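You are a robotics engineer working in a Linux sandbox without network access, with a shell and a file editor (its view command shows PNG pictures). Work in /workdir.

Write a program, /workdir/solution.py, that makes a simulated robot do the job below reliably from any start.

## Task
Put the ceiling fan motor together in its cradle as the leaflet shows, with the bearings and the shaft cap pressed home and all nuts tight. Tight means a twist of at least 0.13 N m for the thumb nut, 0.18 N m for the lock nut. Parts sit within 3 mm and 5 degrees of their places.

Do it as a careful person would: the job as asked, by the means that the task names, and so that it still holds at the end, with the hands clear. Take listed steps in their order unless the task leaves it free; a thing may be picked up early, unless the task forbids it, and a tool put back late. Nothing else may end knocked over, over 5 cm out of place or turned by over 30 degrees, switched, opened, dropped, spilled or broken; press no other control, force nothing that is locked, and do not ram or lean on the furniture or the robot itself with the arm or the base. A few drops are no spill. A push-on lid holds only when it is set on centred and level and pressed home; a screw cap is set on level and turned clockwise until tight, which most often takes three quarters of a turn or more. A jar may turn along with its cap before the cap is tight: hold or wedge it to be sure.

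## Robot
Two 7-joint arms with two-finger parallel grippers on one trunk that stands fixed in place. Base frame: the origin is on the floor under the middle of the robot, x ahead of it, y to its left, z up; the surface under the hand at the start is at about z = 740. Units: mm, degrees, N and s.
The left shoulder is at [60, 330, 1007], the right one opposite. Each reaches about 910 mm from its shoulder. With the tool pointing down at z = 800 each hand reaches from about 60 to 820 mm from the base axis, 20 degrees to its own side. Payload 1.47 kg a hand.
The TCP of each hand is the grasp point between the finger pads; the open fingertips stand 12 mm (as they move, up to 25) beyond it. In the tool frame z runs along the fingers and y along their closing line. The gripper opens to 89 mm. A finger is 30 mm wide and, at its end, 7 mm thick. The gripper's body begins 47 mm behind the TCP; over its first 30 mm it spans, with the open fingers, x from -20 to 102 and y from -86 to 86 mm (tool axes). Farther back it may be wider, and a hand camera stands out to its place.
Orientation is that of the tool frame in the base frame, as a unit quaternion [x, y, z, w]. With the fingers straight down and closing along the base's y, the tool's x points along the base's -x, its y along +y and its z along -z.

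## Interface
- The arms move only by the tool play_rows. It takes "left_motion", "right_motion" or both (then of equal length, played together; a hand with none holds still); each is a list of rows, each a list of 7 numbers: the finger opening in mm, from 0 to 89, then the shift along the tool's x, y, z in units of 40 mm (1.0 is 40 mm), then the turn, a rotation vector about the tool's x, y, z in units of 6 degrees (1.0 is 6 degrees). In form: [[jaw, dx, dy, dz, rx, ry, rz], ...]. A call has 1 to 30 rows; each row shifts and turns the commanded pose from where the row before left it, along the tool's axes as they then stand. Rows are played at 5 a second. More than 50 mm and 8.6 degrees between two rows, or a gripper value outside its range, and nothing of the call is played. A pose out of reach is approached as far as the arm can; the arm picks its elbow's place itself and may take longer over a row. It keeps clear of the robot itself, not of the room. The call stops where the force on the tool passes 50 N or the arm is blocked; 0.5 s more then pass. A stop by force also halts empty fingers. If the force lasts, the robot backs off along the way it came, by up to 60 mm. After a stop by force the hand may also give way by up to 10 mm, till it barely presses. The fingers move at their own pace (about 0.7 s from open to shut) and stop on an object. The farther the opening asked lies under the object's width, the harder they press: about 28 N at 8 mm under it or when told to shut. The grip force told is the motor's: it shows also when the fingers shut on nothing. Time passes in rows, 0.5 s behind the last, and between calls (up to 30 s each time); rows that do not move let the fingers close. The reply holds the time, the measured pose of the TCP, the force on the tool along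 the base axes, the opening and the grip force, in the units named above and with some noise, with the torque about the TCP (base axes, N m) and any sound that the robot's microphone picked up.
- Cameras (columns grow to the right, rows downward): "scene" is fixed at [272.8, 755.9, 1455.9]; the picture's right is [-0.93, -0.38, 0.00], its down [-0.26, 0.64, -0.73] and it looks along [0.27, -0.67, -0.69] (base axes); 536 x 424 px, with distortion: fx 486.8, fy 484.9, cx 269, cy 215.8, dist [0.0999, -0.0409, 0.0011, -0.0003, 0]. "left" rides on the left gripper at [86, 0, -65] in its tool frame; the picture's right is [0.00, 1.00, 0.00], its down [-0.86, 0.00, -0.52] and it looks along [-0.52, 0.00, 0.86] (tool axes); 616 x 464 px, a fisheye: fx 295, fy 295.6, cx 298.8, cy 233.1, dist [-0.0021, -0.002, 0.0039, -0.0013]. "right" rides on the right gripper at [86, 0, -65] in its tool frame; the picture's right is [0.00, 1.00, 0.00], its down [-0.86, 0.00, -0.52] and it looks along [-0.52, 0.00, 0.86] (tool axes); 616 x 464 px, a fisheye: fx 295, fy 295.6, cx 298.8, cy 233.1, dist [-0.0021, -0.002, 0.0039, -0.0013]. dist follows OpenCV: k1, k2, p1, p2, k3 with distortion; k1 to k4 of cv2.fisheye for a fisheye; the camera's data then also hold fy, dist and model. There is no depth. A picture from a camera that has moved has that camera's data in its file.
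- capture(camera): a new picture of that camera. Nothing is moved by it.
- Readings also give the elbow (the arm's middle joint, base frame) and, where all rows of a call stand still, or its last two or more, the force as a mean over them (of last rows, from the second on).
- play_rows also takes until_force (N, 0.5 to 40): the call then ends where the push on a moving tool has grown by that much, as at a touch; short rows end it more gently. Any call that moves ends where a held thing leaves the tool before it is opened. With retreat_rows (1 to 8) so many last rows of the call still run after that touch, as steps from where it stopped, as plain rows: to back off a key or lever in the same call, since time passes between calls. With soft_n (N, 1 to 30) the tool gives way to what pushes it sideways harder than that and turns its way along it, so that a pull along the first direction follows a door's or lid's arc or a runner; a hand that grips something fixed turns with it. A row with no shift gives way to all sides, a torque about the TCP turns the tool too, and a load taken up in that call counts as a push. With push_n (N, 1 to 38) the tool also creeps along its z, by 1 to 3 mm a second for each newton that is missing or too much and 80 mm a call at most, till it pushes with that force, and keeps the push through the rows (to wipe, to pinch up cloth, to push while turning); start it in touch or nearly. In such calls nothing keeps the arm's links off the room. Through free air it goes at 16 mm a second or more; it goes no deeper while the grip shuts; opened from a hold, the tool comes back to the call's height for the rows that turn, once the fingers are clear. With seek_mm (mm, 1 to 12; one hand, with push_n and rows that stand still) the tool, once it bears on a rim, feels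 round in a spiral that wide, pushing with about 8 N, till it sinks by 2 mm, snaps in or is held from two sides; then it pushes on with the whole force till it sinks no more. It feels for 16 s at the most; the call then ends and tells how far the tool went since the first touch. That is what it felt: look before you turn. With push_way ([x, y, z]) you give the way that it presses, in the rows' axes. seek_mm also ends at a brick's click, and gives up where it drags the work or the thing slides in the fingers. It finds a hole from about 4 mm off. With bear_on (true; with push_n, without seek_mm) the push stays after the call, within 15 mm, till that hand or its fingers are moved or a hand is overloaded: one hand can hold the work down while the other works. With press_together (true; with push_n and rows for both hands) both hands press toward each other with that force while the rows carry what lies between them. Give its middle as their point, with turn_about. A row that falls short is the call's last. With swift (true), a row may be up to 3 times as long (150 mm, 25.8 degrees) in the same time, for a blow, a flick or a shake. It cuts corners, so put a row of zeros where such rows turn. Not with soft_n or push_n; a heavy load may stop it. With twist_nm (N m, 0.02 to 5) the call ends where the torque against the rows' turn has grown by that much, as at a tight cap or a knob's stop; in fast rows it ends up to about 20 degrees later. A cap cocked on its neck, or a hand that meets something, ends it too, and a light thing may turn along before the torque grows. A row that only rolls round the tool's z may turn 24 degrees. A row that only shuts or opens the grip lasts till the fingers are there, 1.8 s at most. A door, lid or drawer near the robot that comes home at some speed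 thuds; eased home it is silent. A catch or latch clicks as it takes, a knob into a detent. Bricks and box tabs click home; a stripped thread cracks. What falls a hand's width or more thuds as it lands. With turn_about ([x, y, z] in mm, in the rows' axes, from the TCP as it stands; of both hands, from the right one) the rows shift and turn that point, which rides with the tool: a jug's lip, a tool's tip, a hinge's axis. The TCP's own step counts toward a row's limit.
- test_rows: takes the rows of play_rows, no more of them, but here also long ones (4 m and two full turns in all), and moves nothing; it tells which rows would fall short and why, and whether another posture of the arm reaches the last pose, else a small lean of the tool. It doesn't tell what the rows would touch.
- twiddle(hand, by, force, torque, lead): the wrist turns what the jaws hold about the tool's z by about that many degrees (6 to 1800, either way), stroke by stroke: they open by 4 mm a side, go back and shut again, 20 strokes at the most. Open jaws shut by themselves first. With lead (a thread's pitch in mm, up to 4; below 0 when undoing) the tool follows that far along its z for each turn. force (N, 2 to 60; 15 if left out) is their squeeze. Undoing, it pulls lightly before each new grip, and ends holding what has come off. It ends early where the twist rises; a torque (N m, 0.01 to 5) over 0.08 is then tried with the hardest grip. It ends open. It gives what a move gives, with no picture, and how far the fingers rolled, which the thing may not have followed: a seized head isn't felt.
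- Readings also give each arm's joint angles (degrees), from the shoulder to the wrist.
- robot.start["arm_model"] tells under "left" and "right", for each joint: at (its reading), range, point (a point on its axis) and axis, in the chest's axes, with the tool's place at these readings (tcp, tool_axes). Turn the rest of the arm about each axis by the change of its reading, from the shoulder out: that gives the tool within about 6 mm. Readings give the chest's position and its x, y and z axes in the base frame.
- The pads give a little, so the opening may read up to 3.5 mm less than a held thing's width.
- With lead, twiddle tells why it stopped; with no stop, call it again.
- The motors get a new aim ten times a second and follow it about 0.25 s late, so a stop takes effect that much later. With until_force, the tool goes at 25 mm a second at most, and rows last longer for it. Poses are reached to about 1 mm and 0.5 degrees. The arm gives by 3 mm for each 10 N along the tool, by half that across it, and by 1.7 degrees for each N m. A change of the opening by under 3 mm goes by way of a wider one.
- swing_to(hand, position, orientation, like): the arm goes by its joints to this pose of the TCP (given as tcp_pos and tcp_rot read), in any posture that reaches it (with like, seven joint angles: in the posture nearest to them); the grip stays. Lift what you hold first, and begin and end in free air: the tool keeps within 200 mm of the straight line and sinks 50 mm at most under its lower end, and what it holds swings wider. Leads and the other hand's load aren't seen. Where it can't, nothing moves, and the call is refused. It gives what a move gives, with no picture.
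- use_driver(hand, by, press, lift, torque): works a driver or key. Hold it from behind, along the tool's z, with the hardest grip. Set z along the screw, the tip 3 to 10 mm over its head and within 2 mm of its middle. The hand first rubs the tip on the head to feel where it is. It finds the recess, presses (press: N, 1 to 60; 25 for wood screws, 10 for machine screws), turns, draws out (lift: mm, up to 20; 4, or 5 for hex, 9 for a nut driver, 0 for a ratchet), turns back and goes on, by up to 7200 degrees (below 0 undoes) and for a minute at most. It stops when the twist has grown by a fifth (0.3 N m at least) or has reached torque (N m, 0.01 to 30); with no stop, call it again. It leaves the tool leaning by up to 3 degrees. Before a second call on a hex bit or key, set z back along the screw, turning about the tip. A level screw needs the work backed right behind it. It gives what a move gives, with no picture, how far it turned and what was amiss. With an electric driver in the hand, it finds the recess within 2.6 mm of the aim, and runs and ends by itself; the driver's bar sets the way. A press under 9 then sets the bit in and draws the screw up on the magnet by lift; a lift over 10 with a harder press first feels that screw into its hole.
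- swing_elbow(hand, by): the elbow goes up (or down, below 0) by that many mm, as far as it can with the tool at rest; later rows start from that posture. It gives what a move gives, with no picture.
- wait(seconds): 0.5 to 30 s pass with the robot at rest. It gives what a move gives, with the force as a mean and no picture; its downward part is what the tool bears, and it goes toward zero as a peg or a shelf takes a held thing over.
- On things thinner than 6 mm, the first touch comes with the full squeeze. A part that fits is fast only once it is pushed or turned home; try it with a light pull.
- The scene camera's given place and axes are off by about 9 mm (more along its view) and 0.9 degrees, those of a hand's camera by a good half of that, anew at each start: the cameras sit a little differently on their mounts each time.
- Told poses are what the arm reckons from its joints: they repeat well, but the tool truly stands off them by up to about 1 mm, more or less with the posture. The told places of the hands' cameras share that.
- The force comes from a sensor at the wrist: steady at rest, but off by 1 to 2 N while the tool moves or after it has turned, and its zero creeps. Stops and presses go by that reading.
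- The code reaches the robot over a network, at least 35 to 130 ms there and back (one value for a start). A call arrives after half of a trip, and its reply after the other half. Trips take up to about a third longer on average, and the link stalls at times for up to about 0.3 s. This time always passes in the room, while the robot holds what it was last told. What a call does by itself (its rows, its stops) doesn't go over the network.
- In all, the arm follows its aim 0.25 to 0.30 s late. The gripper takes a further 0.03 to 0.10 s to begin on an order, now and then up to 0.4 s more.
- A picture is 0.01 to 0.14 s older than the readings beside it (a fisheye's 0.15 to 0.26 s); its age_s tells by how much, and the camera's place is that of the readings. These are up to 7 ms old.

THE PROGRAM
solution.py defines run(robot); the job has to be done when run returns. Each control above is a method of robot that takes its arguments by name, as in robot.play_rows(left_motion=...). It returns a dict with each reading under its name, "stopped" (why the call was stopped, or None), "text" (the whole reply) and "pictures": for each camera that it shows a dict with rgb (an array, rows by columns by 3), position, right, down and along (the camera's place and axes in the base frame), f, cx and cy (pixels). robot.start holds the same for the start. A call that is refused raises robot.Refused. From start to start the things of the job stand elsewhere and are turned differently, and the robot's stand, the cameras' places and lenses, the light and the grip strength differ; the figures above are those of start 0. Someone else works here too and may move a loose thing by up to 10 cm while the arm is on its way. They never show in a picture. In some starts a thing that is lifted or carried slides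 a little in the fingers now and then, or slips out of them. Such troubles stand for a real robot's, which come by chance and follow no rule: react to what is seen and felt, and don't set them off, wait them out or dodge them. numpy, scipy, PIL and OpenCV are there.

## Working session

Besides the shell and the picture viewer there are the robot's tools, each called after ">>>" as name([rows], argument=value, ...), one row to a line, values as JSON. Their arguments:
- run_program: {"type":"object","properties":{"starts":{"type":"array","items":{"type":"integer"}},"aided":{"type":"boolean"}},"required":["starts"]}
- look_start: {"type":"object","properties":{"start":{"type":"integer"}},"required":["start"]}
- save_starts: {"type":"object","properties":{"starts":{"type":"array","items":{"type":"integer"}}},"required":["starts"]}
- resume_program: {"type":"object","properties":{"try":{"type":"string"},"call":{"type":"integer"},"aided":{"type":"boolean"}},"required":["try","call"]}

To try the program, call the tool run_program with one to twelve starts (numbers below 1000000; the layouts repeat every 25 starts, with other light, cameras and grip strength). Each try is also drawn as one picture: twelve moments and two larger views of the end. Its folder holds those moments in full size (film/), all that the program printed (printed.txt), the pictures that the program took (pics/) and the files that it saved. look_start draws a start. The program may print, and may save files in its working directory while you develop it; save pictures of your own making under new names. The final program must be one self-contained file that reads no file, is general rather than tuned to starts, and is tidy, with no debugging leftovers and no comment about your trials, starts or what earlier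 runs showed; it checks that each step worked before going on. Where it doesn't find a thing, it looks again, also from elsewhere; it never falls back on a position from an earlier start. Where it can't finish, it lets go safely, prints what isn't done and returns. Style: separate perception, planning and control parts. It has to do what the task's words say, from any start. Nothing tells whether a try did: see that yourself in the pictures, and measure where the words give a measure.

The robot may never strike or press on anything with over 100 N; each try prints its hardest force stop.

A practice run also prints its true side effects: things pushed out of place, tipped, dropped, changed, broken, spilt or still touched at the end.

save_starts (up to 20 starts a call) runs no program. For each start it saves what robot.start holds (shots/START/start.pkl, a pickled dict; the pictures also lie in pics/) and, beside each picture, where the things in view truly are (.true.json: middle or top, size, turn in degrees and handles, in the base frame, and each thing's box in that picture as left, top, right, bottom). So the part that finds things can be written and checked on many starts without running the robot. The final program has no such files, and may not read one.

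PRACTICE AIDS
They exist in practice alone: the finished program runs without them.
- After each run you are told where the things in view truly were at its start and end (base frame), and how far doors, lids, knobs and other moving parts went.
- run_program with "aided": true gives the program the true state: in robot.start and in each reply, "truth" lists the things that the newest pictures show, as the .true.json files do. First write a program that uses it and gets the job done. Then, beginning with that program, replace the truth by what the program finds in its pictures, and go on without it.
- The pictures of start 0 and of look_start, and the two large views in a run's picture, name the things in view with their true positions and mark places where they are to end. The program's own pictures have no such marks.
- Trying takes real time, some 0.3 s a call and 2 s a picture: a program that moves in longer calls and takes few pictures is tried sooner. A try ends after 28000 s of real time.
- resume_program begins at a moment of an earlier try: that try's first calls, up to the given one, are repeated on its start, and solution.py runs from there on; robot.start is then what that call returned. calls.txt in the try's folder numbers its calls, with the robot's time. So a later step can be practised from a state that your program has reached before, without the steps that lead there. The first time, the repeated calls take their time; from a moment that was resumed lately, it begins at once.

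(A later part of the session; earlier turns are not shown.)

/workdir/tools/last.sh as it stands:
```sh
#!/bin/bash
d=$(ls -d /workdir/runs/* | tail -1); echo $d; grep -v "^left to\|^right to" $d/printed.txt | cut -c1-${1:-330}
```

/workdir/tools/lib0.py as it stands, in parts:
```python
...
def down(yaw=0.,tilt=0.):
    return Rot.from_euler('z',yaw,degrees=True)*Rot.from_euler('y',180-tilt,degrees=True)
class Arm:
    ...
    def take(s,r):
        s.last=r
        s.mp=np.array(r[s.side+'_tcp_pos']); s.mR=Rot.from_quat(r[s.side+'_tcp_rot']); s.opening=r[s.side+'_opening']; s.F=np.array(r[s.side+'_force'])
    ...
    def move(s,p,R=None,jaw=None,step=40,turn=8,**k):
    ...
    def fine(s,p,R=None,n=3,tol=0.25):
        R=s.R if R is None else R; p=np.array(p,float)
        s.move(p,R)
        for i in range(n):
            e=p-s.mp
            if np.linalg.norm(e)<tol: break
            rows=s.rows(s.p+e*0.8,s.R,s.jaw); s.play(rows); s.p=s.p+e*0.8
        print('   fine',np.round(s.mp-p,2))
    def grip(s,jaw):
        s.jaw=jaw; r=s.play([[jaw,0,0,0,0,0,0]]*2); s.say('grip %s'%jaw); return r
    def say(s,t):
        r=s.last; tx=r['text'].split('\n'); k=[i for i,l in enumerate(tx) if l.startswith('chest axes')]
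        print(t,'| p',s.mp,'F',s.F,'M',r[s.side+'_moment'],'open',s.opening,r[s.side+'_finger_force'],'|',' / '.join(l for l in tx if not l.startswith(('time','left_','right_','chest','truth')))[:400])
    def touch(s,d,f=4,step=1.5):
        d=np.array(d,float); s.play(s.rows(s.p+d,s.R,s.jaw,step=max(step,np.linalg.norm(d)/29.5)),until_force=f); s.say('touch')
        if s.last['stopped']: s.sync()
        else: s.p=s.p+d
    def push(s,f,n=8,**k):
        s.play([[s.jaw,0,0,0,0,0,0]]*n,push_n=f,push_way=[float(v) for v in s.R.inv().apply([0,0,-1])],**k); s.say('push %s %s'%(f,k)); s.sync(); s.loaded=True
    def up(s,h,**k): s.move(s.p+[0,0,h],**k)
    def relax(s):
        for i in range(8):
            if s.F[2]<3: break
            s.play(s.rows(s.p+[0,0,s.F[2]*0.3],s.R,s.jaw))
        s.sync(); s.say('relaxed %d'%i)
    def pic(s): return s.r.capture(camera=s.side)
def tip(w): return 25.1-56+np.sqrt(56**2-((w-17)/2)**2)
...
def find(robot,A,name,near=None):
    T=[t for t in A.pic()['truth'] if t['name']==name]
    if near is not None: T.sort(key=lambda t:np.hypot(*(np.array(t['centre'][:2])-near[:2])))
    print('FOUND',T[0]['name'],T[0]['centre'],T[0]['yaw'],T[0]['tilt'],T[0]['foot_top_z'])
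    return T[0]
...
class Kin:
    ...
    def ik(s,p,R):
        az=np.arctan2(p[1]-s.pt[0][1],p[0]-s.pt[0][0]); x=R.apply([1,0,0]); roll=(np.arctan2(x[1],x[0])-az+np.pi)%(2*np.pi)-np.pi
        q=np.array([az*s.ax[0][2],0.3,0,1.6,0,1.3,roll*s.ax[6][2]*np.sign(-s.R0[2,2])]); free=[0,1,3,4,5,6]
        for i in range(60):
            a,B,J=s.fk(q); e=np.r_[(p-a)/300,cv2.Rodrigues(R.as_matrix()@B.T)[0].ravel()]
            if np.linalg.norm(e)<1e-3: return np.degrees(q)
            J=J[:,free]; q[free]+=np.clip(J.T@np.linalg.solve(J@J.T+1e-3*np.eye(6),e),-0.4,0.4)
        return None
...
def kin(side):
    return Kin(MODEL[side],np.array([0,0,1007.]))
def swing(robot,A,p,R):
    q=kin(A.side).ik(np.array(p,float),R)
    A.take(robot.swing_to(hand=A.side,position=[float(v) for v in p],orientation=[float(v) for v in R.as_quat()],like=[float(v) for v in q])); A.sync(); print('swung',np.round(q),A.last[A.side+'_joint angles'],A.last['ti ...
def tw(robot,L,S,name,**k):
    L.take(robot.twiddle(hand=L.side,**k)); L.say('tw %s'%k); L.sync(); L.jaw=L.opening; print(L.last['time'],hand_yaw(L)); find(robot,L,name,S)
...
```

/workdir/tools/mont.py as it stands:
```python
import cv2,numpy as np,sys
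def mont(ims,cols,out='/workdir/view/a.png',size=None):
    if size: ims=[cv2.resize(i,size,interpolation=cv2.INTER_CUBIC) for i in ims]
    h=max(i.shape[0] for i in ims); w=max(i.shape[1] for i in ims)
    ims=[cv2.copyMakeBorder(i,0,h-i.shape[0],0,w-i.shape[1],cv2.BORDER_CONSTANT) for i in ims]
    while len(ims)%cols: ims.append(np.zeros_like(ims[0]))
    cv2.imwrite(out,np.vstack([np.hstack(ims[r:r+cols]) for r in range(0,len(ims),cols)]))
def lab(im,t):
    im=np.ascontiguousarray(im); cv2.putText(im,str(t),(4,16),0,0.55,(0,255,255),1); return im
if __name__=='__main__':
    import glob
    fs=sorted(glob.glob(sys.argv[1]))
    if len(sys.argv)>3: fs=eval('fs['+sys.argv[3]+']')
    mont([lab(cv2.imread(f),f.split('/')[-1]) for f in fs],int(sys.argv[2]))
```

>>> resume_program(try="018_start0", call=364, aided=true)

```text
start 0: the program ran to its end; ended at 760 s after 15 calls; force stops 0; side effects: none; picture: runs/019_start0/film.png
truly, at the start (base frame, mm): rotor ring middle [711.0, 403.0, 748.0], turned -102.0 degrees; wound fan stator middle [725.0, 140.0, 825.0], turned -90.0 degrees; top cover middle [420.0, 312.0, 760.0], turned 12.0 degrees; capacitor carrier middle [548.0, -84.0, 748.0], turned -87.0 degrees; round capacitor middle [763.0, -196.0, 762.0], turned -70.0 degrees; terminal block middle [709.0, -244.0, 752.0], turned 94.0 degrees; canopy middle [589.0, -246.0, 774.0], turned -95.0 degrees; thumb nut middle [462.0, 43.0, 752.0], turned 96.0 degrees; thumb nut middle [477.0, 139.0, 752.0], turned 152.0 degrees; thumb nut middle [463.0, -92.0, 752.0], turned 140.0 degrees; red bearing middle [416.0, 85.0, 745.0], turned -180.0 degrees; blue bearing middle [703.0, -126.0, 745.0], turned 5.0 degrees; lock nut middle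 [432.0, -272.0, 747.0], turned -127.0 degrees; shaft cap middle [718.0, -49.0, 747.0], turned -34.0 degrees; bottom cover middle [591.0, 70.0, 771.0], turned -90.0 degrees; black knob nut middle [502.0, -520.0, 858.0], turned -90.0 degrees
truly, at the end (base frame, mm): wound fan stator middle [581.0, 69.0, 829.0], turned -97.0 degrees; top cover middle [578.0, 78.0, 798.0], turned 23.0 degrees; capacitor carrier middle [582.0, 70.0, 831.0], turned -93.0 degrees; round capacitor middle [763.0, -196.0, 762.0], turned -70.0 degrees; terminal block middle [709.0, -244.0, 752.0], turned 94.0 degrees; canopy middle [589.0, -246.0, 774.0], turned -95.0 degrees; thumb nut middle [462.0, 43.0, 752.0], turned 96.0 degrees; thumb nut middle [552.0, 138.0, 795.0], turned -162.0 degrees; thumb nut middle [463.0, -92.0, 752.0], turned 140.0 degrees; lock nut middle [581.0, 69.0, 846.0], turned -104.0 degrees; shaft cap middle [718.0, -49.0, 747.0], turned -34.0 degrees; bottom cover middle [591.0, 69.0, 771.0], turned -96.0 degrees; wooden stator ring middle [724.0, 140.0, 750.0], turned -90.0 degrees; leaflet middle [892.0, 57.0, 873.0], turned -89.0 degrees; nylon spacer middle [507.0, 505.0, 746.0], turned -90.0 degrees; ring nut middle [577.0, 500.0, 747.0], turned -90.0 degrees
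Wed Dec 23 06:21:42 2026
tw {'by': 720, 'torque': 0.22, 'lead': 1.5} | p [580.7  70.5 867.8] F [ 0.3 -0.3  0. ] M [0.05, 0.05, 0.0] open 35.3 0.1 | fingers rolled: 720.0 / strokes: 6
690.4 -140.59923172813197
FOUND lock nut [581.0, 69.0, 847.0] -104.0 0 [840.0, 854.0]
Wed Dec 23 06:24:10 2026
     wound fan stator -116.0 [754.0, 904.0]
     top cover 23.0 [778.0, 818.0]
     capacitor carrier -111.0 [823.0, 839.0]
tw {'by': 180, 'torque': 0.22, 'lead': 1.5} | p [580.3  70.8 866.7] F [ 0.4 -0.4  0. ] M [0.04, 0.04, 0.0] open 35.3 0.0 | fingers rolled: 180.0 / strokes: 3
707.7 -140.74787380187306
FOUND lock nut [581.0, 69.0, 847.0] 75.0 0 [840.0, 854.0]
Wed Dec 23 06:25:17 2026
     wound fan stator -118.0 [754.0, 904.0]
     top cover 23.0 [778.0, 818.0]
     capacitor carrier -112.0 [823.0, 839.0]
tw {'by': 180, 'torque': 0.22, 'lead': 1.5} | p [579.6  70.7 865.6] F [ 0.3 -0.3  0. ] M [0.04, 0.03, 0.0] open 35.3 0.1 | fingers rolled: 180.0 / strokes: 3
725.3 -140.8503829544665
FOUND lock nut [581.0, 69.0, 846.0] -105.0 0 [839.0, 853.0]
Wed Dec 23 06:26:15 2026
     wound fan stator -120.0 [754.0, 904.0]
     top cover 23.0 [778.0, 818.0]
     capacitor carrier -115.0 [823.0, 839.0]
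tw {'by': 180, 'torque': 0.22, 'lead': 1.5} | p [579.7  70.9 866. ] F [ 0.3 -0.3  0.1] M [0.04, 0.04, 0.01] open 35.3 0.0 | fingers rolled: 180.0 / strokes: 3
742.8 -141.11153759327118
FOUND lock nut [581.0, 69.0, 846.0] 75.0 0 [839.0, 853.0]
Wed Dec 23 06:27:07 2026
     wound fan stator 81.0 [754.0, 904.0]
     top cover 23.0 [778.0, 818.0]
     capacitor carrier 85.0 [823.0, 839.0]
tw {'by': 180, 'torque': 0.22, 'lead': 1.5} | p [579.5  71.6 866.1] F [ 0.3 -0.2 -0.3] M [0.03, 0.04, -0.01] open 35.3 0.0 | fingers rolled: 180.0 / strokes: 3
760.1 -141.111108321534
FOUND lock nut [581.0, 69.0, 846.0] -104.0 0 [839.0, 853.0]
Wed Dec 23 06:27:57 2026
     wound fan stator -97.0 [754.0, 904.0]
     top cover 23.0 [778.0, 818.0]
     capacitor carrier -93.0 [823.0, 839.0]
```

```bash
cd /workdir; tools/last.sh 300
```

```text
/workdir/runs/019_start0
Wed Dec 23 06:21:42 2026
tw {'by': 720, 'torque': 0.22, 'lead': 1.5} | p [580.7  70.5 867.8] F [ 0.3 -0.3  0. ] M [0.05, 0.05, 0.0] open 35.3 0.1 | fingers rolled: 720.0 / strokes: 6
690.4 -140.59923172813197
FOUND lock nut [581.0, 69.0, 847.0] -104.0 0 [840.0, 854.0]
Wed Dec 23 06:24:10 2026
     wound fan stator -116.0 [754.0, 904.0]
     top cover 23.0 [778.0, 818.0]
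     capacitor carrier -111.0 [823.0, 839.0]
tw {'by': 180, 'torque': 0.22, 'lead': 1.5} | p [580.3  70.8 866.7] F [ 0.4 -0.4  0. ] M [0.04, 0.04, 0.0] open 35.3 0.0 | fingers rolled: 180.0 / strokes: 3
707.7 -140.74787380187306
FOUND lock nut [581.0, 69.0, 847.0] 75.0 0 [840.0, 854.0]
Wed Dec 23 06:25:17 2026
     wound fan stator -118.0 [754.0, 904.0]
     top cover 23.0 [778.0, 818.0]
     capacitor carrier -112.0 [823.0, 839.0]
tw {'by': 180, 'torque': 0.22, 'lead': 1.5} | p [579.6  70.7 865.6] F [ 0.3 -0.3  0. ] M [0.04, 0.03, 0.0] open 35.3 0.1 | fingers rolled: 180.0 / strokes: 3
725.3 -140.8503829544665
FOUND lock nut [581.0, 69.0, 846.0] -105.0 0 [839.0, 853.0]
Wed Dec 23 06:26:15 2026
     wound fan stator -120.0 [754.0, 904.0]
     top cover 23.0 [778.0, 818.0]
     capacitor carrier -115.0 [823.0, 839.0]
tw {'by': 180, 'torque': 0.22, 'lead': 1.5} | p [579.7  70.9 866. ] F [ 0.3 -0.3  0.1] M [0.04, 0.04, 0.01] open 35.3 0.0 | fingers rolled: 180.0 / strokes: 3
742.8 -141.11153759327118
FOUND lock nut [581.0, 69.0, 846.0] 75.0 0 [839.0, 853.0]
Wed Dec 23 06:27:07 2026
     wound fan stator 81.0 [754.0, 904.0]
     top cover 23.0 [778.0, 818.0]
     capacitor carrier 85.0 [823.0, 839.0]
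tw {'by': 180, 'torque': 0.22, 'lead': 1.5} | p [579.5  71.6 866.1] F [ 0.3 -0.2 -0.3] M [0.03, 0.04, -0.01] open 35.3 0.0 | fingers rolled: 180.0 / strokes: 3
760.1 -141.111108321534
FOUND lock nut [581.0, 69.0, 846.0] -104.0 0 [839.0, 853.0]
Wed Dec 23 06:27:57 2026
     wound fan stator -97.0 [754.0, 904.0]
     top cover 23.0 [778.0, 818.0]
     capacitor carrier -93.0 [823.0, 839.0]
```

```bash
cd /workdir; tail -1 runs/019_start0/calls.txt; cat >> tools/lib0.py <<'EOF'
def yaws(R,*names):
    print('    ',[(t['name'],t['centre'],t['yaw'],t['tilt'],t['foot_top_z']) for t in R.pic()['truth'] if t['name'] in names])
def holder(C,b,lean,sg,r=45,z=826):
    o=np.array([np.cos(np.radians(b)),np.sin(np.radians(b)),0]); l=np.radians(lean)
    zt=-o*np.sin(l)+[0,0,-np.cos(l)]; xt=sg*np.cross([0,0,1],o); yt=np.cross(zt,xt); low=-yt*np.sign(yt[2])
    return np.array([C[0],C[1],z])+r*o-tip(0)*zt-7*low,Rot.from_matrix(np.array([xt,yt,zt]).T)
EOF
cd tools; python3 -c "
from lib0 import *
K=kin('left')
for C in ([582,70],[582,-30],[632,20],[582,120]):
  for b in (180,165,120,90):
    for sg in (1,-1):
        p,R=holder(C,b,60,sg); q=K.ik(p,R); print(C,b,sg,np.round(p),None if q is None else np.round(q))
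"
```

```text
379 760.3 s capture
[582, 70] 180 1 [519.  70. 844.] [  39.   13.    0.  137. -121.   39.   60.]
[582, 70] 180 -1 [519.  70. 844.] [  39.   13.    0.  137. -122.   39.  240.]
[582, 70] 165 1 [521.  86. 844.] [  31.   10.    0.  139. -153.   31.   74.]
[582, 70] 165 -1 [521.  86. 844.] [  31.   10.    0.  139. -153.   31.  254.]
[582, 70] 120 1 [551. 124. 844.] [  11.   15.    0.  134.  109.   44. -236.]
[582, 70] 120 -1 [551. 124. 844.] [ 11.  15.   0. 134. 109.  44. -56.]
[582, 70] 90 1 [582. 133. 844.] [   1.   31.    0.  110.   71.   66. -227.]
[582, 70] 90 -1 [582. 133. 844.] [  1.  31.   0. 110.  71.  66. -47.]
[582, -30] 180 1 [519. -30. 844.] [  49.   22.    0.  123. -106.   43.   51.]
[582, -30] 180 -1 [519. -30. 844.] [  49.   22.    0.  123. -106.   43.  231.]
[582, -30] 165 1 [521. -14. 844.] [  42.   18.    0.  128. -134.   32.   62.]
[582, -30] 165 -1 [521. -14. 844.] [  42.   18.    0.  128. -134.   32.  242.]
[582, -30] 120 1 [551.  24. 844.] [  25.   20.    0.  127.  122.   36. -237.]
[582, -30] 120 -1 [551.  24. 844.] [ 25.  20.   0. 127. 122.  36. -57.]
[582, -30] 90 1 [582.  33. 844.] [  13.   32.    0.  108.   79.   59. -224.]
[582, -30] 90 -1 [582.  33. 844.] [ 13.  32.   0. 108.  79.  59. -44.]
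[632, 20] 180 1 [569.  20. 844.] [  39.   23.    0.  123. -116.   37.   54.]
[632, 20] 180 -1 [569.  20. 844.] [  39.   23.    0.  123. -116.   37.  234.]
[632, 20] 165 1 [571.  36. 844.] [  32.   20.    0.  125. -146.   28.   68.]
[632, 20] 165 -1 [571.  36. 844.] [  32.   20.    0.  125. -146.   28.  248.]
[632, 20] 120 1 [601.  74. 844.] [  16.   23.    0.  121.  111.   40. -232.]
[632, 20] 120 -1 [601.  74. 844.] [ 16.  23.   0. 121. 111.  40. -52.]
[632, 20] 90 1 [632.  83. 844.] [   6.   39.    0.   97.   72.   65. -220.]
[632, 20] 90 -1 [632.  83. 844.] [  6.  39.   0.  97.  72.  65. -40.]
[582, 120] 180 1 [519. 120. 844.] [  32.    9.    0.  142. -130.   38.   65.]
[582, 120] 180 -1 [519. 120. 844.] [  32.    9.    0.  142. -130.   38.  245.]
[582, 120] 165 1 [521. 136. 844.] [ 30.  27.   0. 154.  15. -60. -90.]
[582, 120] 165 -1 [521. 136. 844.] [ 30.  27.   0. 154.  15. -60.  90.]
[582, 120] 120 1 [551. 174. 844.] [   3.   14.    0.  136.  102.   48. -235.]
[582, 120] 120 -1 [551. 174. 844.] [  3.  14.   0. 136. 102.  48. -55.]
[582, 120] 90 1 [582. 183. 844.] [  -5.   31.    0.  110.   67.   70. -228.]
[582, 120] 90 -1 [582. 183. 844.] [ -5.  31.   0. 110.  67.  70. -48.]
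```

```bash
cd /workdir; cat tools/lib0.py > solution.py; cat >> solution.py <<'EOF'
def pick(robot,R,name,zt,w,yaw=None,lean=0):
    t=find(robot,R,name); c=t['centre']; Q=down(yaw(t) if yaw else -180,lean)
    R.move([c[0],c[1],880],Q,jaw=w+20); R.pic()
    R.fine(np.array([c[0],c[1],740+zt])-Q.apply([0,0,tip(w)])); R.grip(0); R.pic(); R.up(50); return t
def run(robot):
    L=Arm(robot,'left'); R=Arm(robot,'right'); R.jaw=35
    C=np.array([581.5,69.5]); N=('capacitor carrier','wound fan stator','top cover','lock nut')
    R.move([C[0]-0.5,C[1]+0.5,866],down(-190)); R.fine(R.p); R.grip(0)
    for i in range(3):
        R.move(R.p,down(-210-20*i),turn=5); R.say('spin')
    yaws(R,*N); R.grip(35); R.move(R.p,down(-230))
    p,Q=holder(C,112,60,-1); L.grip(0)
    swing(robot,L,p+[-40,100,100],Q); L.move(p+[0,0,20]); L.pic(); robot.capture(camera='scene'); R.pic()
    L.touch([0,0,-30],3); L.push(14,bear_on=True); robot.capture(camera='scene'); L.pic(); yaws(R,*N)
    for i in range(4):
        tw(robot,R,C,'lock nut',by=40,torque=0.23,lead=1.5); yaws(R,*N); L.take(R.last); L.say('holder')
        if 'rose' in R.last['text']: break
        R.move(R.p,down(-230))
    L.up(30); L.move(L.p+[-40,100,80]); swing(robot,L,[350,400,1000],down(180))
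    R.move(R.p,down(-250)); R.grip(0); yaws(R,*N); R.move(R.p,down(-190)); R.say('back'); yaws(R,*N)
    R.grip(35); R.up(100); R.move(R.p+[0,-50,0],down(-180)); yaws(R,*N)
EOF
```

```text
(no output)
```

>>> resume_program(try="019_start0", call=379, aided=true)

```text
start 0: the program ran to its end; ended at 812 s after 35 calls; force stops 0; side effects: none; picture: runs/020_start0/film.png
truly, at the start (base frame, mm): rotor ring middle [711.0, 403.0, 748.0], turned -102.0 degrees; wound fan stator middle [725.0, 140.0, 825.0], turned -90.0 degrees; top cover middle [420.0, 312.0, 760.0], turned 12.0 degrees; capacitor carrier middle [548.0, -84.0, 748.0], turned -87.0 degrees; round capacitor middle [763.0, -196.0, 762.0], turned -70.0 degrees; terminal block middle [709.0, -244.0, 752.0], turned 94.0 degrees; canopy middle [589.0, -246.0, 774.0], turned -95.0 degrees; thumb nut middle [462.0, 43.0, 752.0], turned 96.0 degrees; thumb nut middle [477.0, 139.0, 752.0], turned 152.0 degrees; thumb nut middle [463.0, -92.0, 752.0], turned 140.0 degrees; red bearing middle [416.0, 85.0, 745.0], turned -180.0 degrees; blue bearing middle [703.0, -126.0, 745.0], turned 5.0 degrees; lock nut middle [432.0, -272.0, 747.0], turned -127.0 degrees; shaft cap middle [718.0, -49.0, 747.0], turned -34.0 degrees; bottom cover middle [591.0, 70.0, 771.0], turned -90.0 degrees; black knob nut middle [502.0, -520.0, 858.0], turned -90.0 degrees
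truly, at the end (base frame, mm): wound fan stator middle [582.0, 69.0, 829.0], turned -109.0 degrees; top cover middle [578.0, 78.0, 798.0], turned 23.0 degrees; capacitor carrier middle [582.0, 69.0, 831.0], turned -105.0 degrees; round capacitor middle [763.0, -196.0, 762.0], turned -70.0 degrees; terminal block middle [709.0, -244.0, 752.0], turned 94.0 degrees; canopy middle [589.0, -246.0, 774.0], turned -95.0 degrees; thumb nut middle [462.0, 43.0, 752.0], turned 96.0 degrees; thumb nut middle [552.0, 137.0, 795.0], turned -162.0 degrees; thumb nut middle [463.0, -92.0, 752.0], turned 140.0 degrees; lock nut middle [582.0, 69.0, 846.0], turned -152.0 degrees; shaft cap middle [718.0, -49.0, 747.0], turned -34.0 degrees; bottom cover middle [591.0, 68.0, 771.0], turned -97.0 degrees; wooden stator ring middle [724.0, 140.0, 750.0], turned -90.0 degrees; nylon spacer middle [507.0, 505.0, 746.0], turned -90.0 degrees; leaflet middle [892.0, 57.0, 873.0], turned -89.0 degrees; ring nut middle [577.0, 500.0, 747.0], turned -90.0 degrees
cover', [578.0, 78.0, 798.0], 23.0, 0, [778.0, 818.0]), ('capacitor carrier', [582.0, 70.0, 831.0], -158.0, 1, [822.0, 840.0]), ('lock nut', [581.0, 70.0, 846.0], 156.0, 1, [838.0, 853.0])]
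holder | p [561.5 129.5 840.2] F [ 0.4  1.4 13.2] M [-0.14, -0.03, 0.06] open 0.0 23.4 | fingers rolled: 27.0 / strokes: 2 / stopped: the twist at the wrist rose to the torque asked for
left to [559.  129.2 870.3] err [-0.2 -1.  -7.9] rot [0.5 0.9 0.2] F [ 0.5 -0.7  0.3] open 0.0 
   SHORT | p [558.8 128.2 862.4] F [ 0.5 -0.7  0.3] M [0.08, 0.04, -0.03] open 0.0 22.9 | left joints allow a turn about the tool's z of: [120.0, -220.0]
left to [518.8 228.2 942.4] err [0.6 0.3 0.2] rot [ 0.  -0.1 -0.1] F [ 0.3 -0.6 -0.1] open 0.0 
swung [-14. -36.   0. 143.  -0.  72. -14.] [-12.9, -35.4, -0.5, 142.8, -0.3, 72.6, -13.4] 804.2
right to [580.7  71.2 866.7] err [ 0.3  0.  -0.2] rot [-0.  -0.3  0.4] F [ 0.3  0.  -0.3] open 35.5 
grip 0 | p [581.   71.2 866.5] F [ 0.  -0.4 -0.1] M [0.04, 0.03, -0.01] open 23.5 28.2 | right joints allow a turn about the tool's z of: [80.0, -300.0]
     [('wound fan stator', [582.0, 69.0, 829.0], -161.0, 0, [754.0, 904.0]), ('top cover', [578.0, 78.0, 798.0], 23.0, 0, [778.0, 818.0]), ('capacitor carrier', [582.0, 69.0, 831.0], -157.0, 0, [823.0, 839.0]), ('lock nut', [582.0, 69.0, 846.0], 156.0, 0, [839.0, 853.0])]
right to [580.7  71.2 866.7] err [ 0.3 -0.5 -0.2] rot [-0.4 -0.2  0.4] F [ 0.2 -0.9  0. ] open 23.3 
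back | p [581.   70.7 866.5] F [ 0.2 -0.9  0. ] M [0.03, 0.04, -0.02] open 23.3 28.0 | right joints allow a turn about the tool's z of: [140.0, -240.0]
     [('wound fan stator', [582.0, 70.0, 829.0], -109.0, 1, [753.0, 904.0]), ('top cover', [578.0, 78.0, 798.0], 23.0, 0, [778.0, 818.0]), ('capacitor carrier', [583.0, 70.0, 831.0], -105.0, 1, [822.0, 840.0]), ('lock nut', [582.0, 70.0, 846.0], -152.0, 1, [839.0, 853.0])]
grip 35 | p [581.   70.7 866.5] F [ 0.4 -0.1 -0.2] M [0.02, 0.06, 0.0] open 35.3 0.0 | right joints allow a turn about the tool's z of: [140.0, -240.0]
right to [580.7  71.2 966.7] err [ 0.2  0.1 -0.7] rot [-0.4 -0.1  0.4] F [ 0.5 -0.4 -0.3] open 35.3 
right to [580.7  21.2 966.7] err [-0.1  0.1 -0.2] rot [ 0.2 -0.1  0.2] F [ 0.6 -0.2 -0.2] open 35.3 
     [('wound fan stator', [582.0, 69.0, 829.0], -109.0, 0, [754.0, 904.0]), ('top cover', [578.0, 78.0, 798.0], 23.0, 0, [778.0, 818.0]), ('capacitor carrier', [582.0, 69.0, 831.0], -105.0, 0, [823.0, 839.0]), ('lock nut', [582.0, 69.0, 846.0], -152.0, 0, [839.0, 853.0])]
```

```bash
cd /workdir; tools/last.sh 330 | sed 's/[a-z]* joints allow a turn about the tool.s z of//'
```

```text
/workdir/runs/020_start0
   fine [-0.1  0.1 -0.1]
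grip 0 | p [580.9  70.1 865.9] F [ 0.4 -0.2 -0.2] M [0.03, 0.05, 0.0] open 24.0 28.1 | : [140.0, -240.0]
spin | p [581.1  70.1 865.9] F [ 0.5 -0.7 -0.4] M [0.04, 0.03, 0.02] open 24.0 27.8 | : [120.0, -260.0]
spin | p [581.2  70.  865.9] F [ 0.1 -0.1 -0.4] M [0.01, 0.01, 0.0] open 24.0 28.0 | : [100.0, -280.0]
spin | p [581.3  70.2 865.9] F [0.2 0.  0. ] M [0.02, 0.03, 0.01] open 24.0 28.2 | : [80.0, -300.0]
     [('wound fan stator', [582.0, 70.0, 829.0], -157.0, 0, [754.0, 904.0]), ('top cover', [578.0, 78.0, 798.0], 23.0, 0, [778.0, 818.0]), ('capacitor carrier', [582.0, 69.0, 831.0], -153.0, 0, [823.0, 839.0]), ('lock nut', [582.0, 70.0, 846.0], -164.0, 0, [839.0, 853.0])]
grip 35 | p [581.3  70.2 865.9] F [ 0.2 -0.1  0. ] M [0.01, 0.04, 0.0] open 34.8 0.1 | : [80.0, -300.0]
grip 0 | p [ 350.1  399.7 1000.6] F [ 0.  -0.6 -0.1] M [0.04, 0.02, 0.0] open 0.0 22.6 | : [240.0, -180.0]
swung [ -9.  -2.   0. 138.  76.  60. -39.] [-17.9, -1.8, 8.9, 137.8, 76.3, 60.9, -38.7] 776.4
touch | p [557.9 128.5 842.4] F [ 0.1 -0.7  0.9] M [0.09, 0.02, 0.01] open 0.0 22.9 | : [120.0, -230.0] / stopped in row 16 (left hand): the force on the tool changed by as much as was asked; the commanded pose now lies on the row's line, as far along as the tool got
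push 14 {'bear_on': True} | p [559.  129.2 840.3] F [-3.9  2.8 14.8] M [-0.17, 0.03, -0.17] open 0.0 22.9 | : [120.0, -230.0]
     [('wound fan stator', [582.0, 70.0, 829.0], -158.0, 1, [753.0, 905.0]), ('top cover', [578.0, 78.0, 798.0], 23.0, 0, [778.0, 818.0]), ('capacitor carrier', [582.0, 70.0, 831.0], -154.0, 1, [821.0, 840.0]), ('lock nut', [582.0, 71.0, 846.0], -165.0, 1, [839.0, 853.0])]
tw {'by': 40, 'torque': 0.23, 'lead': 1.5} | p [580.7  71.2 866.7] F [ 0.3 -0.2 -0.3] M [0.03, 0.04, -0.01] open 35.5 0.1 | fingers rolled: 27.0 / strokes: 2 / stopped: the twist at the wrist rose to the torque asked for
798.7 111.7616297682718
FOUND lock nut [581.0, 70.0, 846.0] 156.0 1 [838.0, 853.0]
     [('wound fan stator', [581.0, 70.0, 829.0], -162.0, 1, [753.0, 905.0]), ('top cover', [578.0, 78.0, 798.0], 23.0, 0, [778.0, 818.0]), ('capacitor carrier', [582.0, 70.0, 831.0], -158.0, 1, [822.0, 840.0]), ('lock nut', [581.0, 70.0, 846.0], 156.0, 1, [838.0, 853.0])]
holder | p [561.5 129.5 840.2] F [ 0.4  1.4 13.2] M [-0.14, -0.03, 0.06] open 0.0 23.4 | fingers rolled: 27.0 / strokes: 2 / stopped: the twist at the wrist rose to the torque asked for
   SHORT | p [558.8 128.2 862.4] F [ 0.5 -0.7  0.3] M [0.08, 0.04, -0.03] open 0.0 22.9 | : [120.0, -220.0]
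swung [-14. -36.   0. 143.  -0.  72. -14.] [-12.9, -35.4, -0.5, 142.8, -0.3, 72.6, -13.4] 804.2
grip 0 | p [581.   71.2 866.5] F [ 0.  -0.4 -0.1] M [0.04, 0.03, -0.01] open 23.5 28.2 | : [80.0, -300.0]
     [('wound fan stator', [582.0, 69.0, 829.0], -161.0, 0, [754.0, 904.0]), ('top cover', [578.0, 78.0, 798.0], 23.0, 0, [778.0, 818.0]), ('capacitor carrier', [582.0, 69.0, 831.0], -157.0, 0, [823.0, 839.0]), ('lock nut', [582.0, 69.0, 846.0], 156.0, 0, [839.0, 853.0])]
back | p [581.   70.7 866.5] F [ 0.2 -0.9  0. ] M [0.03, 0.04, -0.02] open 23.3 28.0 | : [140.0, -240.0]
     [('wound fan stator', [582.0, 70.0, 829.0], -109.0, 1, [753.0, 904.0]), ('top cover', [578.0, 78.0, 798.0], 23.0, 0, [778.0, 818.0]), ('capacitor carrier', [583.0, 70.0, 831.0], -105.0, 1, [822.0, 840.0]), ('lock nut', [582.0, 70.0, 846.0], -152.0, 1, [839.0, 853.0])]
grip 35 | p [581.   70.7 866.5] F [ 0.4 -0.1 -0.2] M [0.02, 0.06, 0.0] open 35.3 0.0 | : [140.0, -240.0]
     [('wound fan stator', [582.0, 69.0, 829.0], -109.0, 0, [754.0, 904.0]), ('top cover', [578.0, 78.0, 798.0], 23.0, 0, [778.0, 818.0]), ('capacitor carrier', [582.0, 69.0, 831.0], -105.0, 0, [823.0, 839.0]), ('lock nut', [582.0, 69.0, 846.0], -152.0, 0, [839.0, 853.0])]
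```

```bash
cd /workdir; ls runs/020_start0/pics | grep -v json | tr '\n' ' '; python3 - <<'EOF'
import sys; sys.path.insert(0,'tools')
from mont import *
import glob
fs=sorted(glob.glob('runs/020_start0/pics/*.png'))
fs=[f for f in fs if 'scene' in f][-2:]+[f for f in fs if 'left' in f][-1:]+[f for f in fs if 'right' in f][-1:]
mont([lab(cv2.imread(f),f.split('/')[-1]) for f in fs],2)
EOF
```

```text
438_right.png 445_right.png 451_left.png 452_scene.png 453_right.png 456_scene.png 457_left.png 458_right.png 460_right.png 461_right.png 467_right.png 469_right.png 473_right.png 
```

View /workdir/view/a.png

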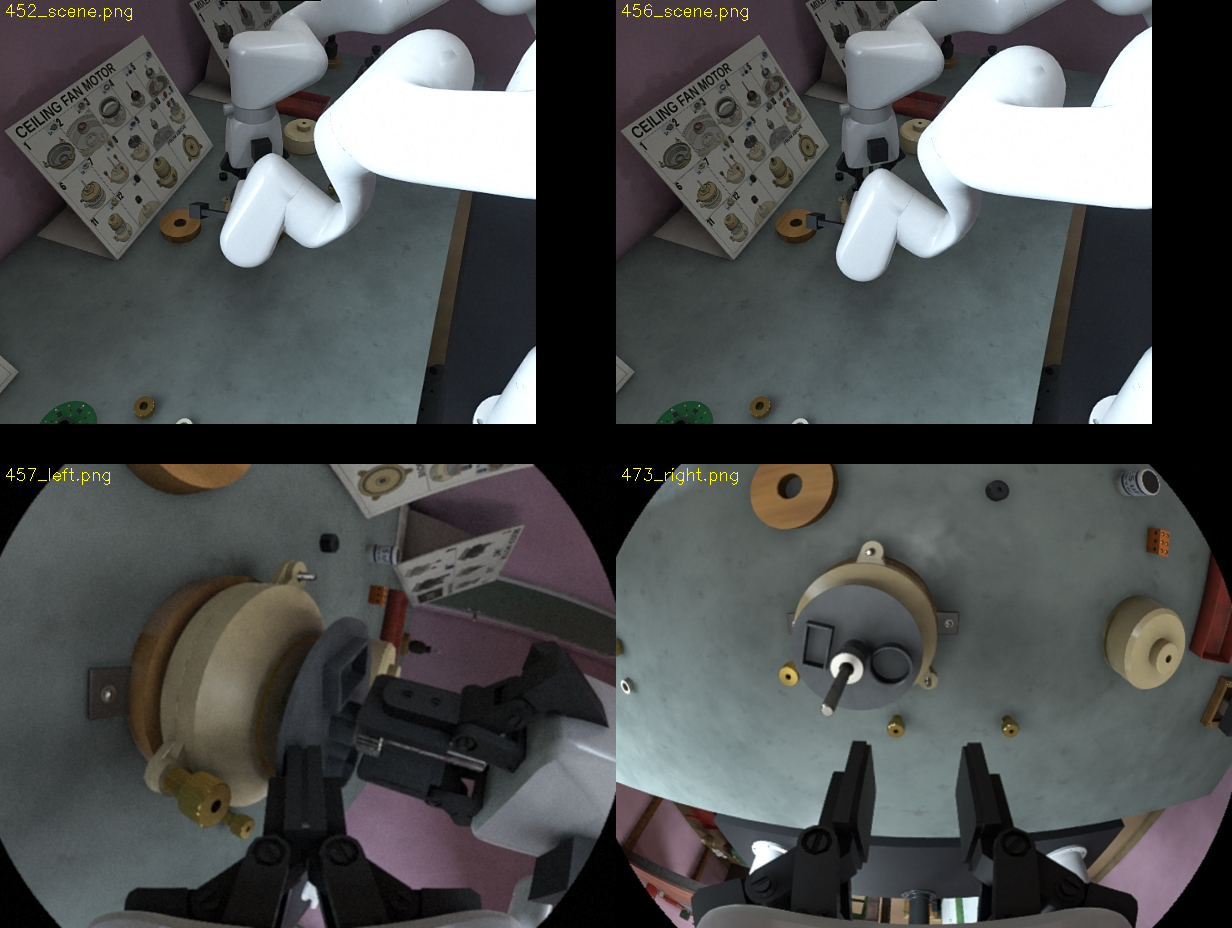

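```bash
cd /workdir; tail -1 runs/020_start0/calls.txt; cat tools/lib0.py > solution.py; cat >> solution.py <<'EOF'
def pick(robot,R,name,zt,w,yaw):
    t=find(robot,R,name); c=t['centre']; Q=down(yaw(t))
    R.move([c[0],c[1],R.p[2]],Q,jaw=w+20); R.move([c[0],c[1],860]); R.pic(); t=find(robot,R,name); c=t['centre']
    R.fine(np.array([c[0],c[1],740+zt])-Q.apply([0,0,tip(w)])); R.grip(0); R.pic(); R.up(50); return t
def put(robot,R,name,xy,z0,z1,zt,w,yaw,f=6):
    R.move([R.p[0],R.p[1],z0+zt+tip(w)]); R.move([xy[0],xy[1],R.p[2]],down(yaw)); R.move([xy[0],xy[1],z1+zt+tip(w)]); R.fine(R.p); R.pic()
    R.touch([0,0,-40],3); find(robot,R,name)
    R.push(f,seek_mm=3); find(robot,R,name); R.relax(); R.grip(w+10); find(robot,R,name); R.move([R.p[0],R.p[1],960]); find(robot,R,name)
def run(robot):
    L=Arm(robot,'left'); R=Arm(robot,'right'); R.jaw=35
    C=np.array([582,69.3]); u=np.array([np.cos(np.radians(75)),np.sin(np.radians(75))])
    R.move([700,-200,930],down(-240))
    pick(robot,R,'round capacitor',25,27,lambda t:-240); R.move(R.p+[-60,0,60])
    put(robot,R,'round capacitor',C-29.5*u,912,845,25,27,-105)
    R.move([680,-220,940],down(-180))
    t=pick(robot,R,'terminal block',12,30,lambda t:t['yaw']-270)
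    put(robot,R,'terminal block',C+28.5*u,912,845,12,30,-105)
    R.move([589,-200,940],down(-180))
    pick(robot,R,'canopy',55,36,lambda t:-180)
    put(robot,R,'canopy',C,910,862,55,36,-150)
    R.move([690,-60,940],down(-200))
    pick(robot,R,'shaft cap',3,20,lambda t:-230)
    put(robot,R,'shaft cap',C,915,910,3,20,-150,f=10)
    R.grip(0); R.touch([0,0,-40],3); R.push(20); find(robot,R,'shaft cap'); R.push(33); find(robot,R,'shaft cap'); R.up(50); R.move(R.p+[-20,-60,0]); R.pic(); robot.capture(camera='scene')
EOF
```

```text
414 812.4 s capture
```

>>> resume_program(try="020_start0", call=414, aided=true)

```text
start 0: the program ran to its end; ended at 983 s after 133 calls; force stops 0; side effects: none; picture: runs/021_start0/film.png
truly, at the start (base frame, mm): rotor ring middle [711.0, 403.0, 748.0], turned -102.0 degrees; wound fan stator middle [725.0, 140.0, 825.0], turned -90.0 degrees; top cover middle [420.0, 312.0, 760.0], turned 12.0 degrees; capacitor carrier middle [548.0, -84.0, 748.0], turned -87.0 degrees; round capacitor middle [763.0, -196.0, 762.0], turned -70.0 degrees; terminal block middle [709.0, -244.0, 752.0], turned 94.0 degrees; canopy middle [589.0, -246.0, 774.0], turned -95.0 degrees; thumb nut middle [462.0, 43.0, 752.0], turned 96.0 degrees; thumb nut middle [477.0, 139.0, 752.0], turned 152.0 degrees; thumb nut middle [463.0, -92.0, 752.0], turned 140.0 degrees; red bearing middle [416.0, 85.0, 745.0], turned -180.0 degrees; blue bearing middle [703.0, -126.0, 745.0], turned 5.0 degrees; lock nut middle [432.0, -272.0, 747.0], turned -127.0 degrees; shaft cap middle [718.0, -49.0, 747.0], turned -34.0 degrees; bottom cover middle [591.0, 70.0, 771.0], turned -90.0 degrees; black knob nut middle [502.0, -520.0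, 858.0], turned -90.0 degrees
truly, at the end (base frame, mm): top cover middle [578.0, 79.0, 798.0], turned 23.0 degrees; capacitor carrier middle [582.0, 70.0, 831.0], turned -101.0 degrees; round capacitor middle [418.0, 121.0, 754.0], turned 87.0 degrees; terminal block middle [495.0, 211.0, 748.0], turned 162.0 degrees; canopy middle [565.0, 94.0, 867.0], turned -119.0 degrees; thumb nut middle [399.0, 26.0, 750.0], turned 72.0 degrees; thumb nut middle [552.0, 138.0, 795.0], turned -162.0 degrees; thumb nut middle [463.0, -92.0, 752.0], turned 140.0 degrees; shaft cap middle [640.0, -5.0, 749.0], turned -67.0 degrees; bottom cover middle [591.0, 69.0, 771.0], turned -96.0 degrees; wooden stator ring middle [724.0, 140.0, 750.0], turned -90.0 degrees; nylon spacer middle [507.0, 505.0, 746.0], turned -90.0 degrees; leaflet middle [892.0, 57.0, 873.0], turned -89.0 degrees; ring nut middle [577.0, 500.0, 747.0], turned -90.0 degrees; clamp disc middle [537.0, 595.0, 747.0], turned -90.0 degrees; driver board middle [667.0, 565.0, 747.0], turned -90.0 degrees
n the row's line, as far along as the tool got
FOUND shaft cap [585.0, 65.0, 915.0] 31.0 1 [908.0, 922.0]
push 10 {'seek_mm': 3} | p [586.4  61.6 934.2] F [ 3.5 -6.8  8.8] M [-0.02, -0.03, 0.03] open 19.9 27.3 | right joints allow a turn about the tool's z of: [180.0, -200.0] / the right tool went since the first touch: [2.9, -4.2, -1.5]
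FOUND shaft cap [587.0, 61.0, 913.0] 31.0 2 [906.0, 921.0]
relaxed 5 | p [584.7  63.  937.3] F [ 3.4 -4.3  2.3] M [-0.03, -0.05, -0.04] open 19.9 28.0 | right joints allow a turn about the tool's z of: [180.0, -200.0]
grip 30 | p [584.6  63.2 937.6] F [ 1.  -1.3  1.4] M [0.01, 0.0, 0.01] open 30.5 0.0 | right joints allow a turn about the tool's z of: [180.0, -200.0]
FOUND shaft cap [640.0, -5.0, 749.0] -67.0 90 [736.0, 762.0]
right to [584.7  63.  960. ] err [-3.3  3.3 -3.8] rot [-0.2  0.4  0.1] F [-0.1 -0.3 -0.6] open 30.0 
   SHORT | p [581.4  66.3 956.2] F [-0.1 -0.3 -0.6] M [0.04, -0.01, -0.01] open 30.0 0.1 | right joints allow a turn about the tool's z of: [180.0, -200.0]
FOUND shaft cap [640.0, -5.0, 749.0] -67.0 90 [736.0, 762.0]
grip 0 | p [582.1  66.6 957. ] F [0.1 0.  0.2] M [0.01, 0.01, 0.01] open 0.0 21.2 | right joints allow a turn about the tool's z of: [180.0, -200.0]
touch | p [582.7  66.  931.9] F [0.3 0.  0.3] M [-0.03, -0.01, 0.0] open 0.0 21.6 | right joints allow a turn about the tool's z of: [180.0, -200.0] / stopped in row 20 (right hand): the force on the tool changed by as much as was asked; the commanded pose now lies on the row's line, as far along as the tool got
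push 20 {} | p [588.6  62.2 925.2] F [ 2.2 -8.  18.1] M [-0.06, 0.09, 0.04] open 0.0 21.0 | right joints allow a turn about the tool's z of: [180.0, -200.0]
FOUND shaft cap [640.0, -5.0, 749.0] -67.0 90 [736.0, 762.0]
push 33 {} | p [591.2  59.6 888.2] F [  0.8 -13.5  24.6] M [0.48, 0.19, 0.14] open 0.0 20.3 | right joints allow a turn about the tool's z of: [180.0, -200.0]
FOUND shaft cap [640.0, -5.0, 749.0] -67.0 90 [736.0, 762.0]
right to [591.2  59.6 938.2] err [ -5.5   2.9 -20.4] rot [-1.4  0.9  0.1] F [ 2.8 -5.3  0.6] open 0.0 
   SHORT | p [585.7  62.5 917.8] F [ 2.8 -5.3  0.6] M [-0.08, -0.03, -0.01] open 0.0 21.0 | right joints allow a turn about the tool's z of: [180.0, -200.0]
right to [565.7   2.5 917.8] err [-3.   4.4  0.7] rot [0.2 0.2 0.4] F [ 0.2 -0.1  0.3] open 0.0 
   SHORT | p [562.7   6.9 918.5] F [ 0.2 -0.1  0.3] M [0.01, 0.02, 0.0] open 0.0 21.4 | right joints allow a turn about the tool's z of: [180.0, -200.0]
```

```bash
cd /workdir; tools/last.sh 330 | sed 's/[a-z]* joints allow a turn about the tool.s z of//; s/the commanded pose now.*//'
```

```text
/workdir/runs/021_start0
FOUND round capacitor [763.0, -196.0, 762.0] -70.0 0 [740.0, 785.0]
   SHORT | p [ 750.3 -197.7  928.6] F [ 0.2  0.  -0.4] M [-0.01, 0.03, -0.01] open 46.8 0.0 | right hand out of reach, approached as far as the arm can: row 2 (row 2: the arm is stretched; short by 12.0 mm and 0.0 degrees) / : [110.0, -250.0]
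FOUND round capacitor [763.0, -196.0, 762.0] -70.0 0 [740.0, 785.0]
   fine [ 1.1  -0.5   0.42]
grip 0 | p [ 764.  -196.5  790.3] F [ 0.2 -0.3  0.1] M [0.02, 0.06, -0.01] open 26.4 27.9 | : [110.0, -260.0]
   fine [ 0.94 -0.21 -0.08]
touch | p [574.6  40.9 886.2] F [0.1 0.2 0.5] M [0.01, 0.01, 0.0] open 26.4 27.3 | : [220.0, -160.0] / stopped in row 9 (right hand): the force on the tool changed by as much as was asked; 
FOUND round capacitor [575.0, 38.0, 858.0] 65.0 0 [836.0, 881.0]
push 6 {'seek_mm': 3} | p [576.3  41.9 876.1] F [0.2 0.4 0.9] M [0.04, 0.0, 0.01] open 26.4 28.2 | : [230.0, -160.0] / the right tool went since the first touch: [1.1, 0.9, -9.8] / stopped in row 8 (right hand): it sank and bears again, or is held from two sides; the commanded pose 
FOUND round capacitor [576.0, 40.0, 848.0] 65.0 0 [826.0, 871.0]
relaxed 0 | p [576.3  41.9 876.1] F [0.2 0.4 0.9] M [0.04, 0.0, 0.01] open 26.4 28.2 | : [230.0, -160.0] / the right tool went since the first touch: [1.1, 0.9, -9.8] / stopped in row 8 (right hand): it sank and bears again, or is held from two sides; the commanded pose is now the m
grip 37 | p [576.3  41.9 876.1] F [ 0.1 -0.1  0. ] M [0.01, 0.01, 0.0] open 37.2 0.0 | : [230.0, -160.0]
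FOUND round capacitor [576.0, 40.0, 848.0] 65.0 0 [826.0, 871.0]
FOUND round capacitor [576.0, 40.0, 848.0] 65.0 0 [826.0, 871.0]
FOUND terminal block [709.0, -244.0, 752.0] 94.0 0 [740.0, 764.0]
FOUND terminal block [709.0, -244.0, 752.0] 94.0 0 [740.0, 764.0]
   fine [-0.4  -0.1  -0.52]
grip 0 | p [ 708.7 -244.1  776.4] F [ 0.3 -0.4  0.3] M [0.06, 0.03, 0.01] open 16.1 27.5 | : [190.0, -200.0]
   fine [-0.18  0.37  0.08]
touch | p [589.7  97.3 870.1] F [-0.2  0.2  0.5] M [-0.01, -0.01, 0.0] open 16.1 27.6 | : [220.0, -160.0] / stopped in row 11 (right hand): the force on the tool changed by as much as was asked; 
FOUND terminal block [590.0, 96.0, 846.0] 165.0 0 [834.0, 858.0]
push 6 {'seek_mm': 3} | p [587.6  98.5 869.8] F [-0.3 -2.4  8.2] M [-0.13, 0.04, 0.0] open 16.1 27.9 | : [220.0, -160.0] / the right tool went since the first touch: [-2.1, 0.6, -0.1]
FOUND terminal block [588.0, 98.0, 845.0] 164.0 0 [833.0, 858.0]
relaxed 2 | p [586.9  99.  870. ] F [ 0.8 -0.5  2.9] M [-0.04, -0.02, 0.0] open 16.1 27.3 | : [220.0, -160.0]
grip 40 | p [585.6  99.6 868.3] F [-0.1  0.   0. ] M [0.0, -0.03, -0.01] open 40.1 0.0 | : [220.0, -160.0]
FOUND terminal block [587.0, 98.0, 846.0] 165.0 0 [834.0, 858.0]
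FOUND terminal block [587.0, 98.0, 846.0] 165.0 0 [834.0, 858.0]
FOUND canopy [589.0, -246.0, 774.0] -95.0 0 [740.0, 809.0]
FOUND canopy [589.0, -246.0, 774.0] -95.0 0 [740.0, 809.0]
   fine [ 0.2  -0.9   0.21]
grip 0 | p [ 589.3 -246.9  819.6] F [-0.1  0.   0. ] M [0.01, -0.04, 0.01] open 35.5 27.8 | : [200.0, -220.0]
   fine [0.   0.3  0.11]
touch | p [581.8  69.4 905.4] F [0.4 0.1 0.1] M [0.05, 0.04, 0.01] open 35.5 27.4 | : [180.0, -200.0] / stopped in row 27 (right hand): the force on the tool changed by as much as was asked; 
FOUND canopy [581.0, 68.0, 860.0] -68.0 0 [826.0, 895.0]
push 6 {'seek_mm': 3} | p [581.5  72.  904.9] F [ 0.  -1.3  4.9] M [-0.08, -0.01, 0.03] open 35.3 26.9 | : [180.0, -200.0] / the right tool went since the first touch: [-0.3, 2.2, -0.6]
FOUND canopy [581.0, 71.0, 860.0] -71.0 0 [825.0, 895.0]
relaxed 2 | p [581.   72.  904.9] F [ 1.2 -0.8  2.8] M [-0.05, -0.06, 0.01] open 35.3 27.5 | : [180.0, -200.0]
grip 46 | p [580.9  72.7 903.9] F [ 0.1 -0.1 -0.1] M [0.01, 0.03, 0.01] open 46.3 0.0 | : [180.0, -200.0]
FOUND canopy [581.0, 70.0, 860.0] -70.0 0 [826.0, 895.0]
FOUND canopy [581.0, 70.0, 860.0] -70.0 0 [826.0, 895.0]
FOUND shaft cap [718.0, -49.0, 747.0] -34.0 0 [740.0, 754.0]
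   SHORT | p [702.5 -53.5 936.8] F [ 0.  -0.1  0. ] M [0.02, 0.0, 0.0] open 39.6 0.2 | right hand out of reach, approached as far as the arm can: row 3 (row 3: the arm is stretched; short by 7.0 mm and 6.0 degrees) / : [120.0, -240.0]
FOUND shaft cap [718.0, -49.0, 747.0] -34.0 0 [740.0, 754.0]
   SHORT | p [719.  -48.6 772.5] F [0.5 0.3 1. ] M [-0.03, 0.07, 0.0] open 39.6 0.0 | : [120.0, -240.0]
   fine [-1.5   0.5  -0.68]
grip 0 | p [717.8 -48.1 767.7] F [0.2 0.2 0.5] M [0.01, 0.0, 0.01] open 19.9 28.3 | : [120.0, -240.0]
   SHORT | p [715.6 -49.7 888.2] F [0.9 0.  0.2] M [-0.01, 0.14, 0.01] open 19.9 27.5 | right hand out of reach, approached as far as the arm can: row 3 (row 3: the arm is stretched; short by 21.0 mm and 0.0 degrees) / : [120.0, -240.0]
   SHORT | p [589.   65.9 898. ] F [ 7.5 -4.1  9.6] M [0.05, 0.15, 0.0] open 19.9 28.3 | : [180.0, -200.0]
   SHORT | p [578.5  69.4 931.8] F [ 2.5 -4.5  3.1] M [-0.09, -0.04, -0.01] open 19.9 27.6 | : [180.0, -200.0]
   fine [ 0.  -0.1  0.1]
touch | p [583.7  65.9 935.8] F [ 3.5 -5.2  4.4] M [-0.09, -0.04, 0.01] open 19.9 27.8 | : [180.0, -200.0] / stopped in row 4 (right hand): the force on the tool changed by as much as was asked; 
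FOUND shaft cap [585.0, 65.0, 915.0] 31.0 1 [908.0, 922.0]
push 10 {'seek_mm': 3} | p [586.4  61.6 934.2] F [ 3.5 -6.8  8.8] M [-0.02, -0.03, 0.03] open 19.9 27.3 | : [180.0, -200.0] / the right tool went since the first touch: [2.9, -4.2, -1.5]
FOUND shaft cap [587.0, 61.0, 913.0] 31.0 2 [906.0, 921.0]
relaxed 5 | p [584.7  63.  937.3] F [ 3.4 -4.3  2.3] M [-0.03, -0.05, -0.04] open 19.9 28.0 | : [180.0, -200.0]
grip 30 | p [584.6  63.2 937.6] F [ 1.  -1.3  1.4] M [0.01, 0.0, 0.01] open 30.5 0.0 | : [180.0, -200.0]
FOUND shaft cap [640.0, -5.0, 749.0] -67.0 90 [736.0, 762.0]
   SHORT | p [581.4  66.3 956.2] F [-0.1 -0.3 -0.6] M [0.04, -0.01, -0.01] open 30.0 0.1 | : [180.0, -200.0]
FOUND shaft cap [640.0, -5.0, 749.0] -67.0 90 [736.0, 762.0]
grip 0 | p [582.1  66.6 957. ] F [0.1 0.  0.2] M [0.01, 0.01, 0.01] open 0.0 21.2 | : [180.0, -200.0]
touch | p [582.7  66.  931.9] F [0.3 0.  0.3] M [-0.03, -0.01, 0.0] open 0.0 21.6 | : [180.0, -200.0] / stopped in row 20 (right hand): the force on the tool changed by as much as was asked; 
push 20 {} | p [588.6  62.2 925.2] F [ 2.2 -8.  18.1] M [-0.06, 0.09, 0.04] open 0.0 21.0 | : [180.0, -200.0]
FOUND shaft cap [640.0, -5.0, 749.0] -67.0 90 [736.0, 762.0]
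push 33 {} | p [591.2  59.6 888.2] F [  0.8 -13.5  24.6] M [0.48, 0.19, 0.14] open 0.0 20.3 | : [180.0, -200.0]
FOUND shaft cap [640.0, -5.0, 749.0] -67.0 90 [736.0, 762.0]
   SHORT | p [585.7  62.5 917.8] F [ 2.8 -5.3  0.6] M [-0.08, -0.03, -0.01] open 0.0 21.0 | : [180.0, -200.0]
   SHORT | p [562.7   6.9 918.5] F [ 0.2 -0.1  0.3] M [0.01, 0.02, 0.0] open 0.0 21.4 | : [180.0, -200.0]
```

```bash
cd /workdir; ls runs/021_start0/pics | grep -v json | tr '\n' ' '; python3 - <<'EOF'
import sys; sys.path.insert(0,'tools')
from mont import *
import glob
fs=sorted(glob.glob('runs/021_start0/pics/*.png'))
mont([lab(cv2.imread(f),f.split('/')[-1]) for f in fs[:30]],6,size=(308,232))
EOF
```

```text
476_right.png 478_right.png 481_right.png 482_right.png 488_right.png 498_right.png 500_right.png 502_right.png 504_right.png 507_right.png 509_right.png 512_right.png 513_right.png 519_right.png 528_right.png 530_right.png 532_right.png 537_right.png 539_right.png 541_right.png 544_right.png 545_right.png 551_right.png 560_right.png 562_right.png 564_right.png 569_right.png 571_right.png 573_right.png 576_right.png 577_right.png 583_right.png 589_right.png 591_right.png 593_right.png 600_right.png 602_right.png 606_right.png 608_right.png 611_right.png 612_scene.png 
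```

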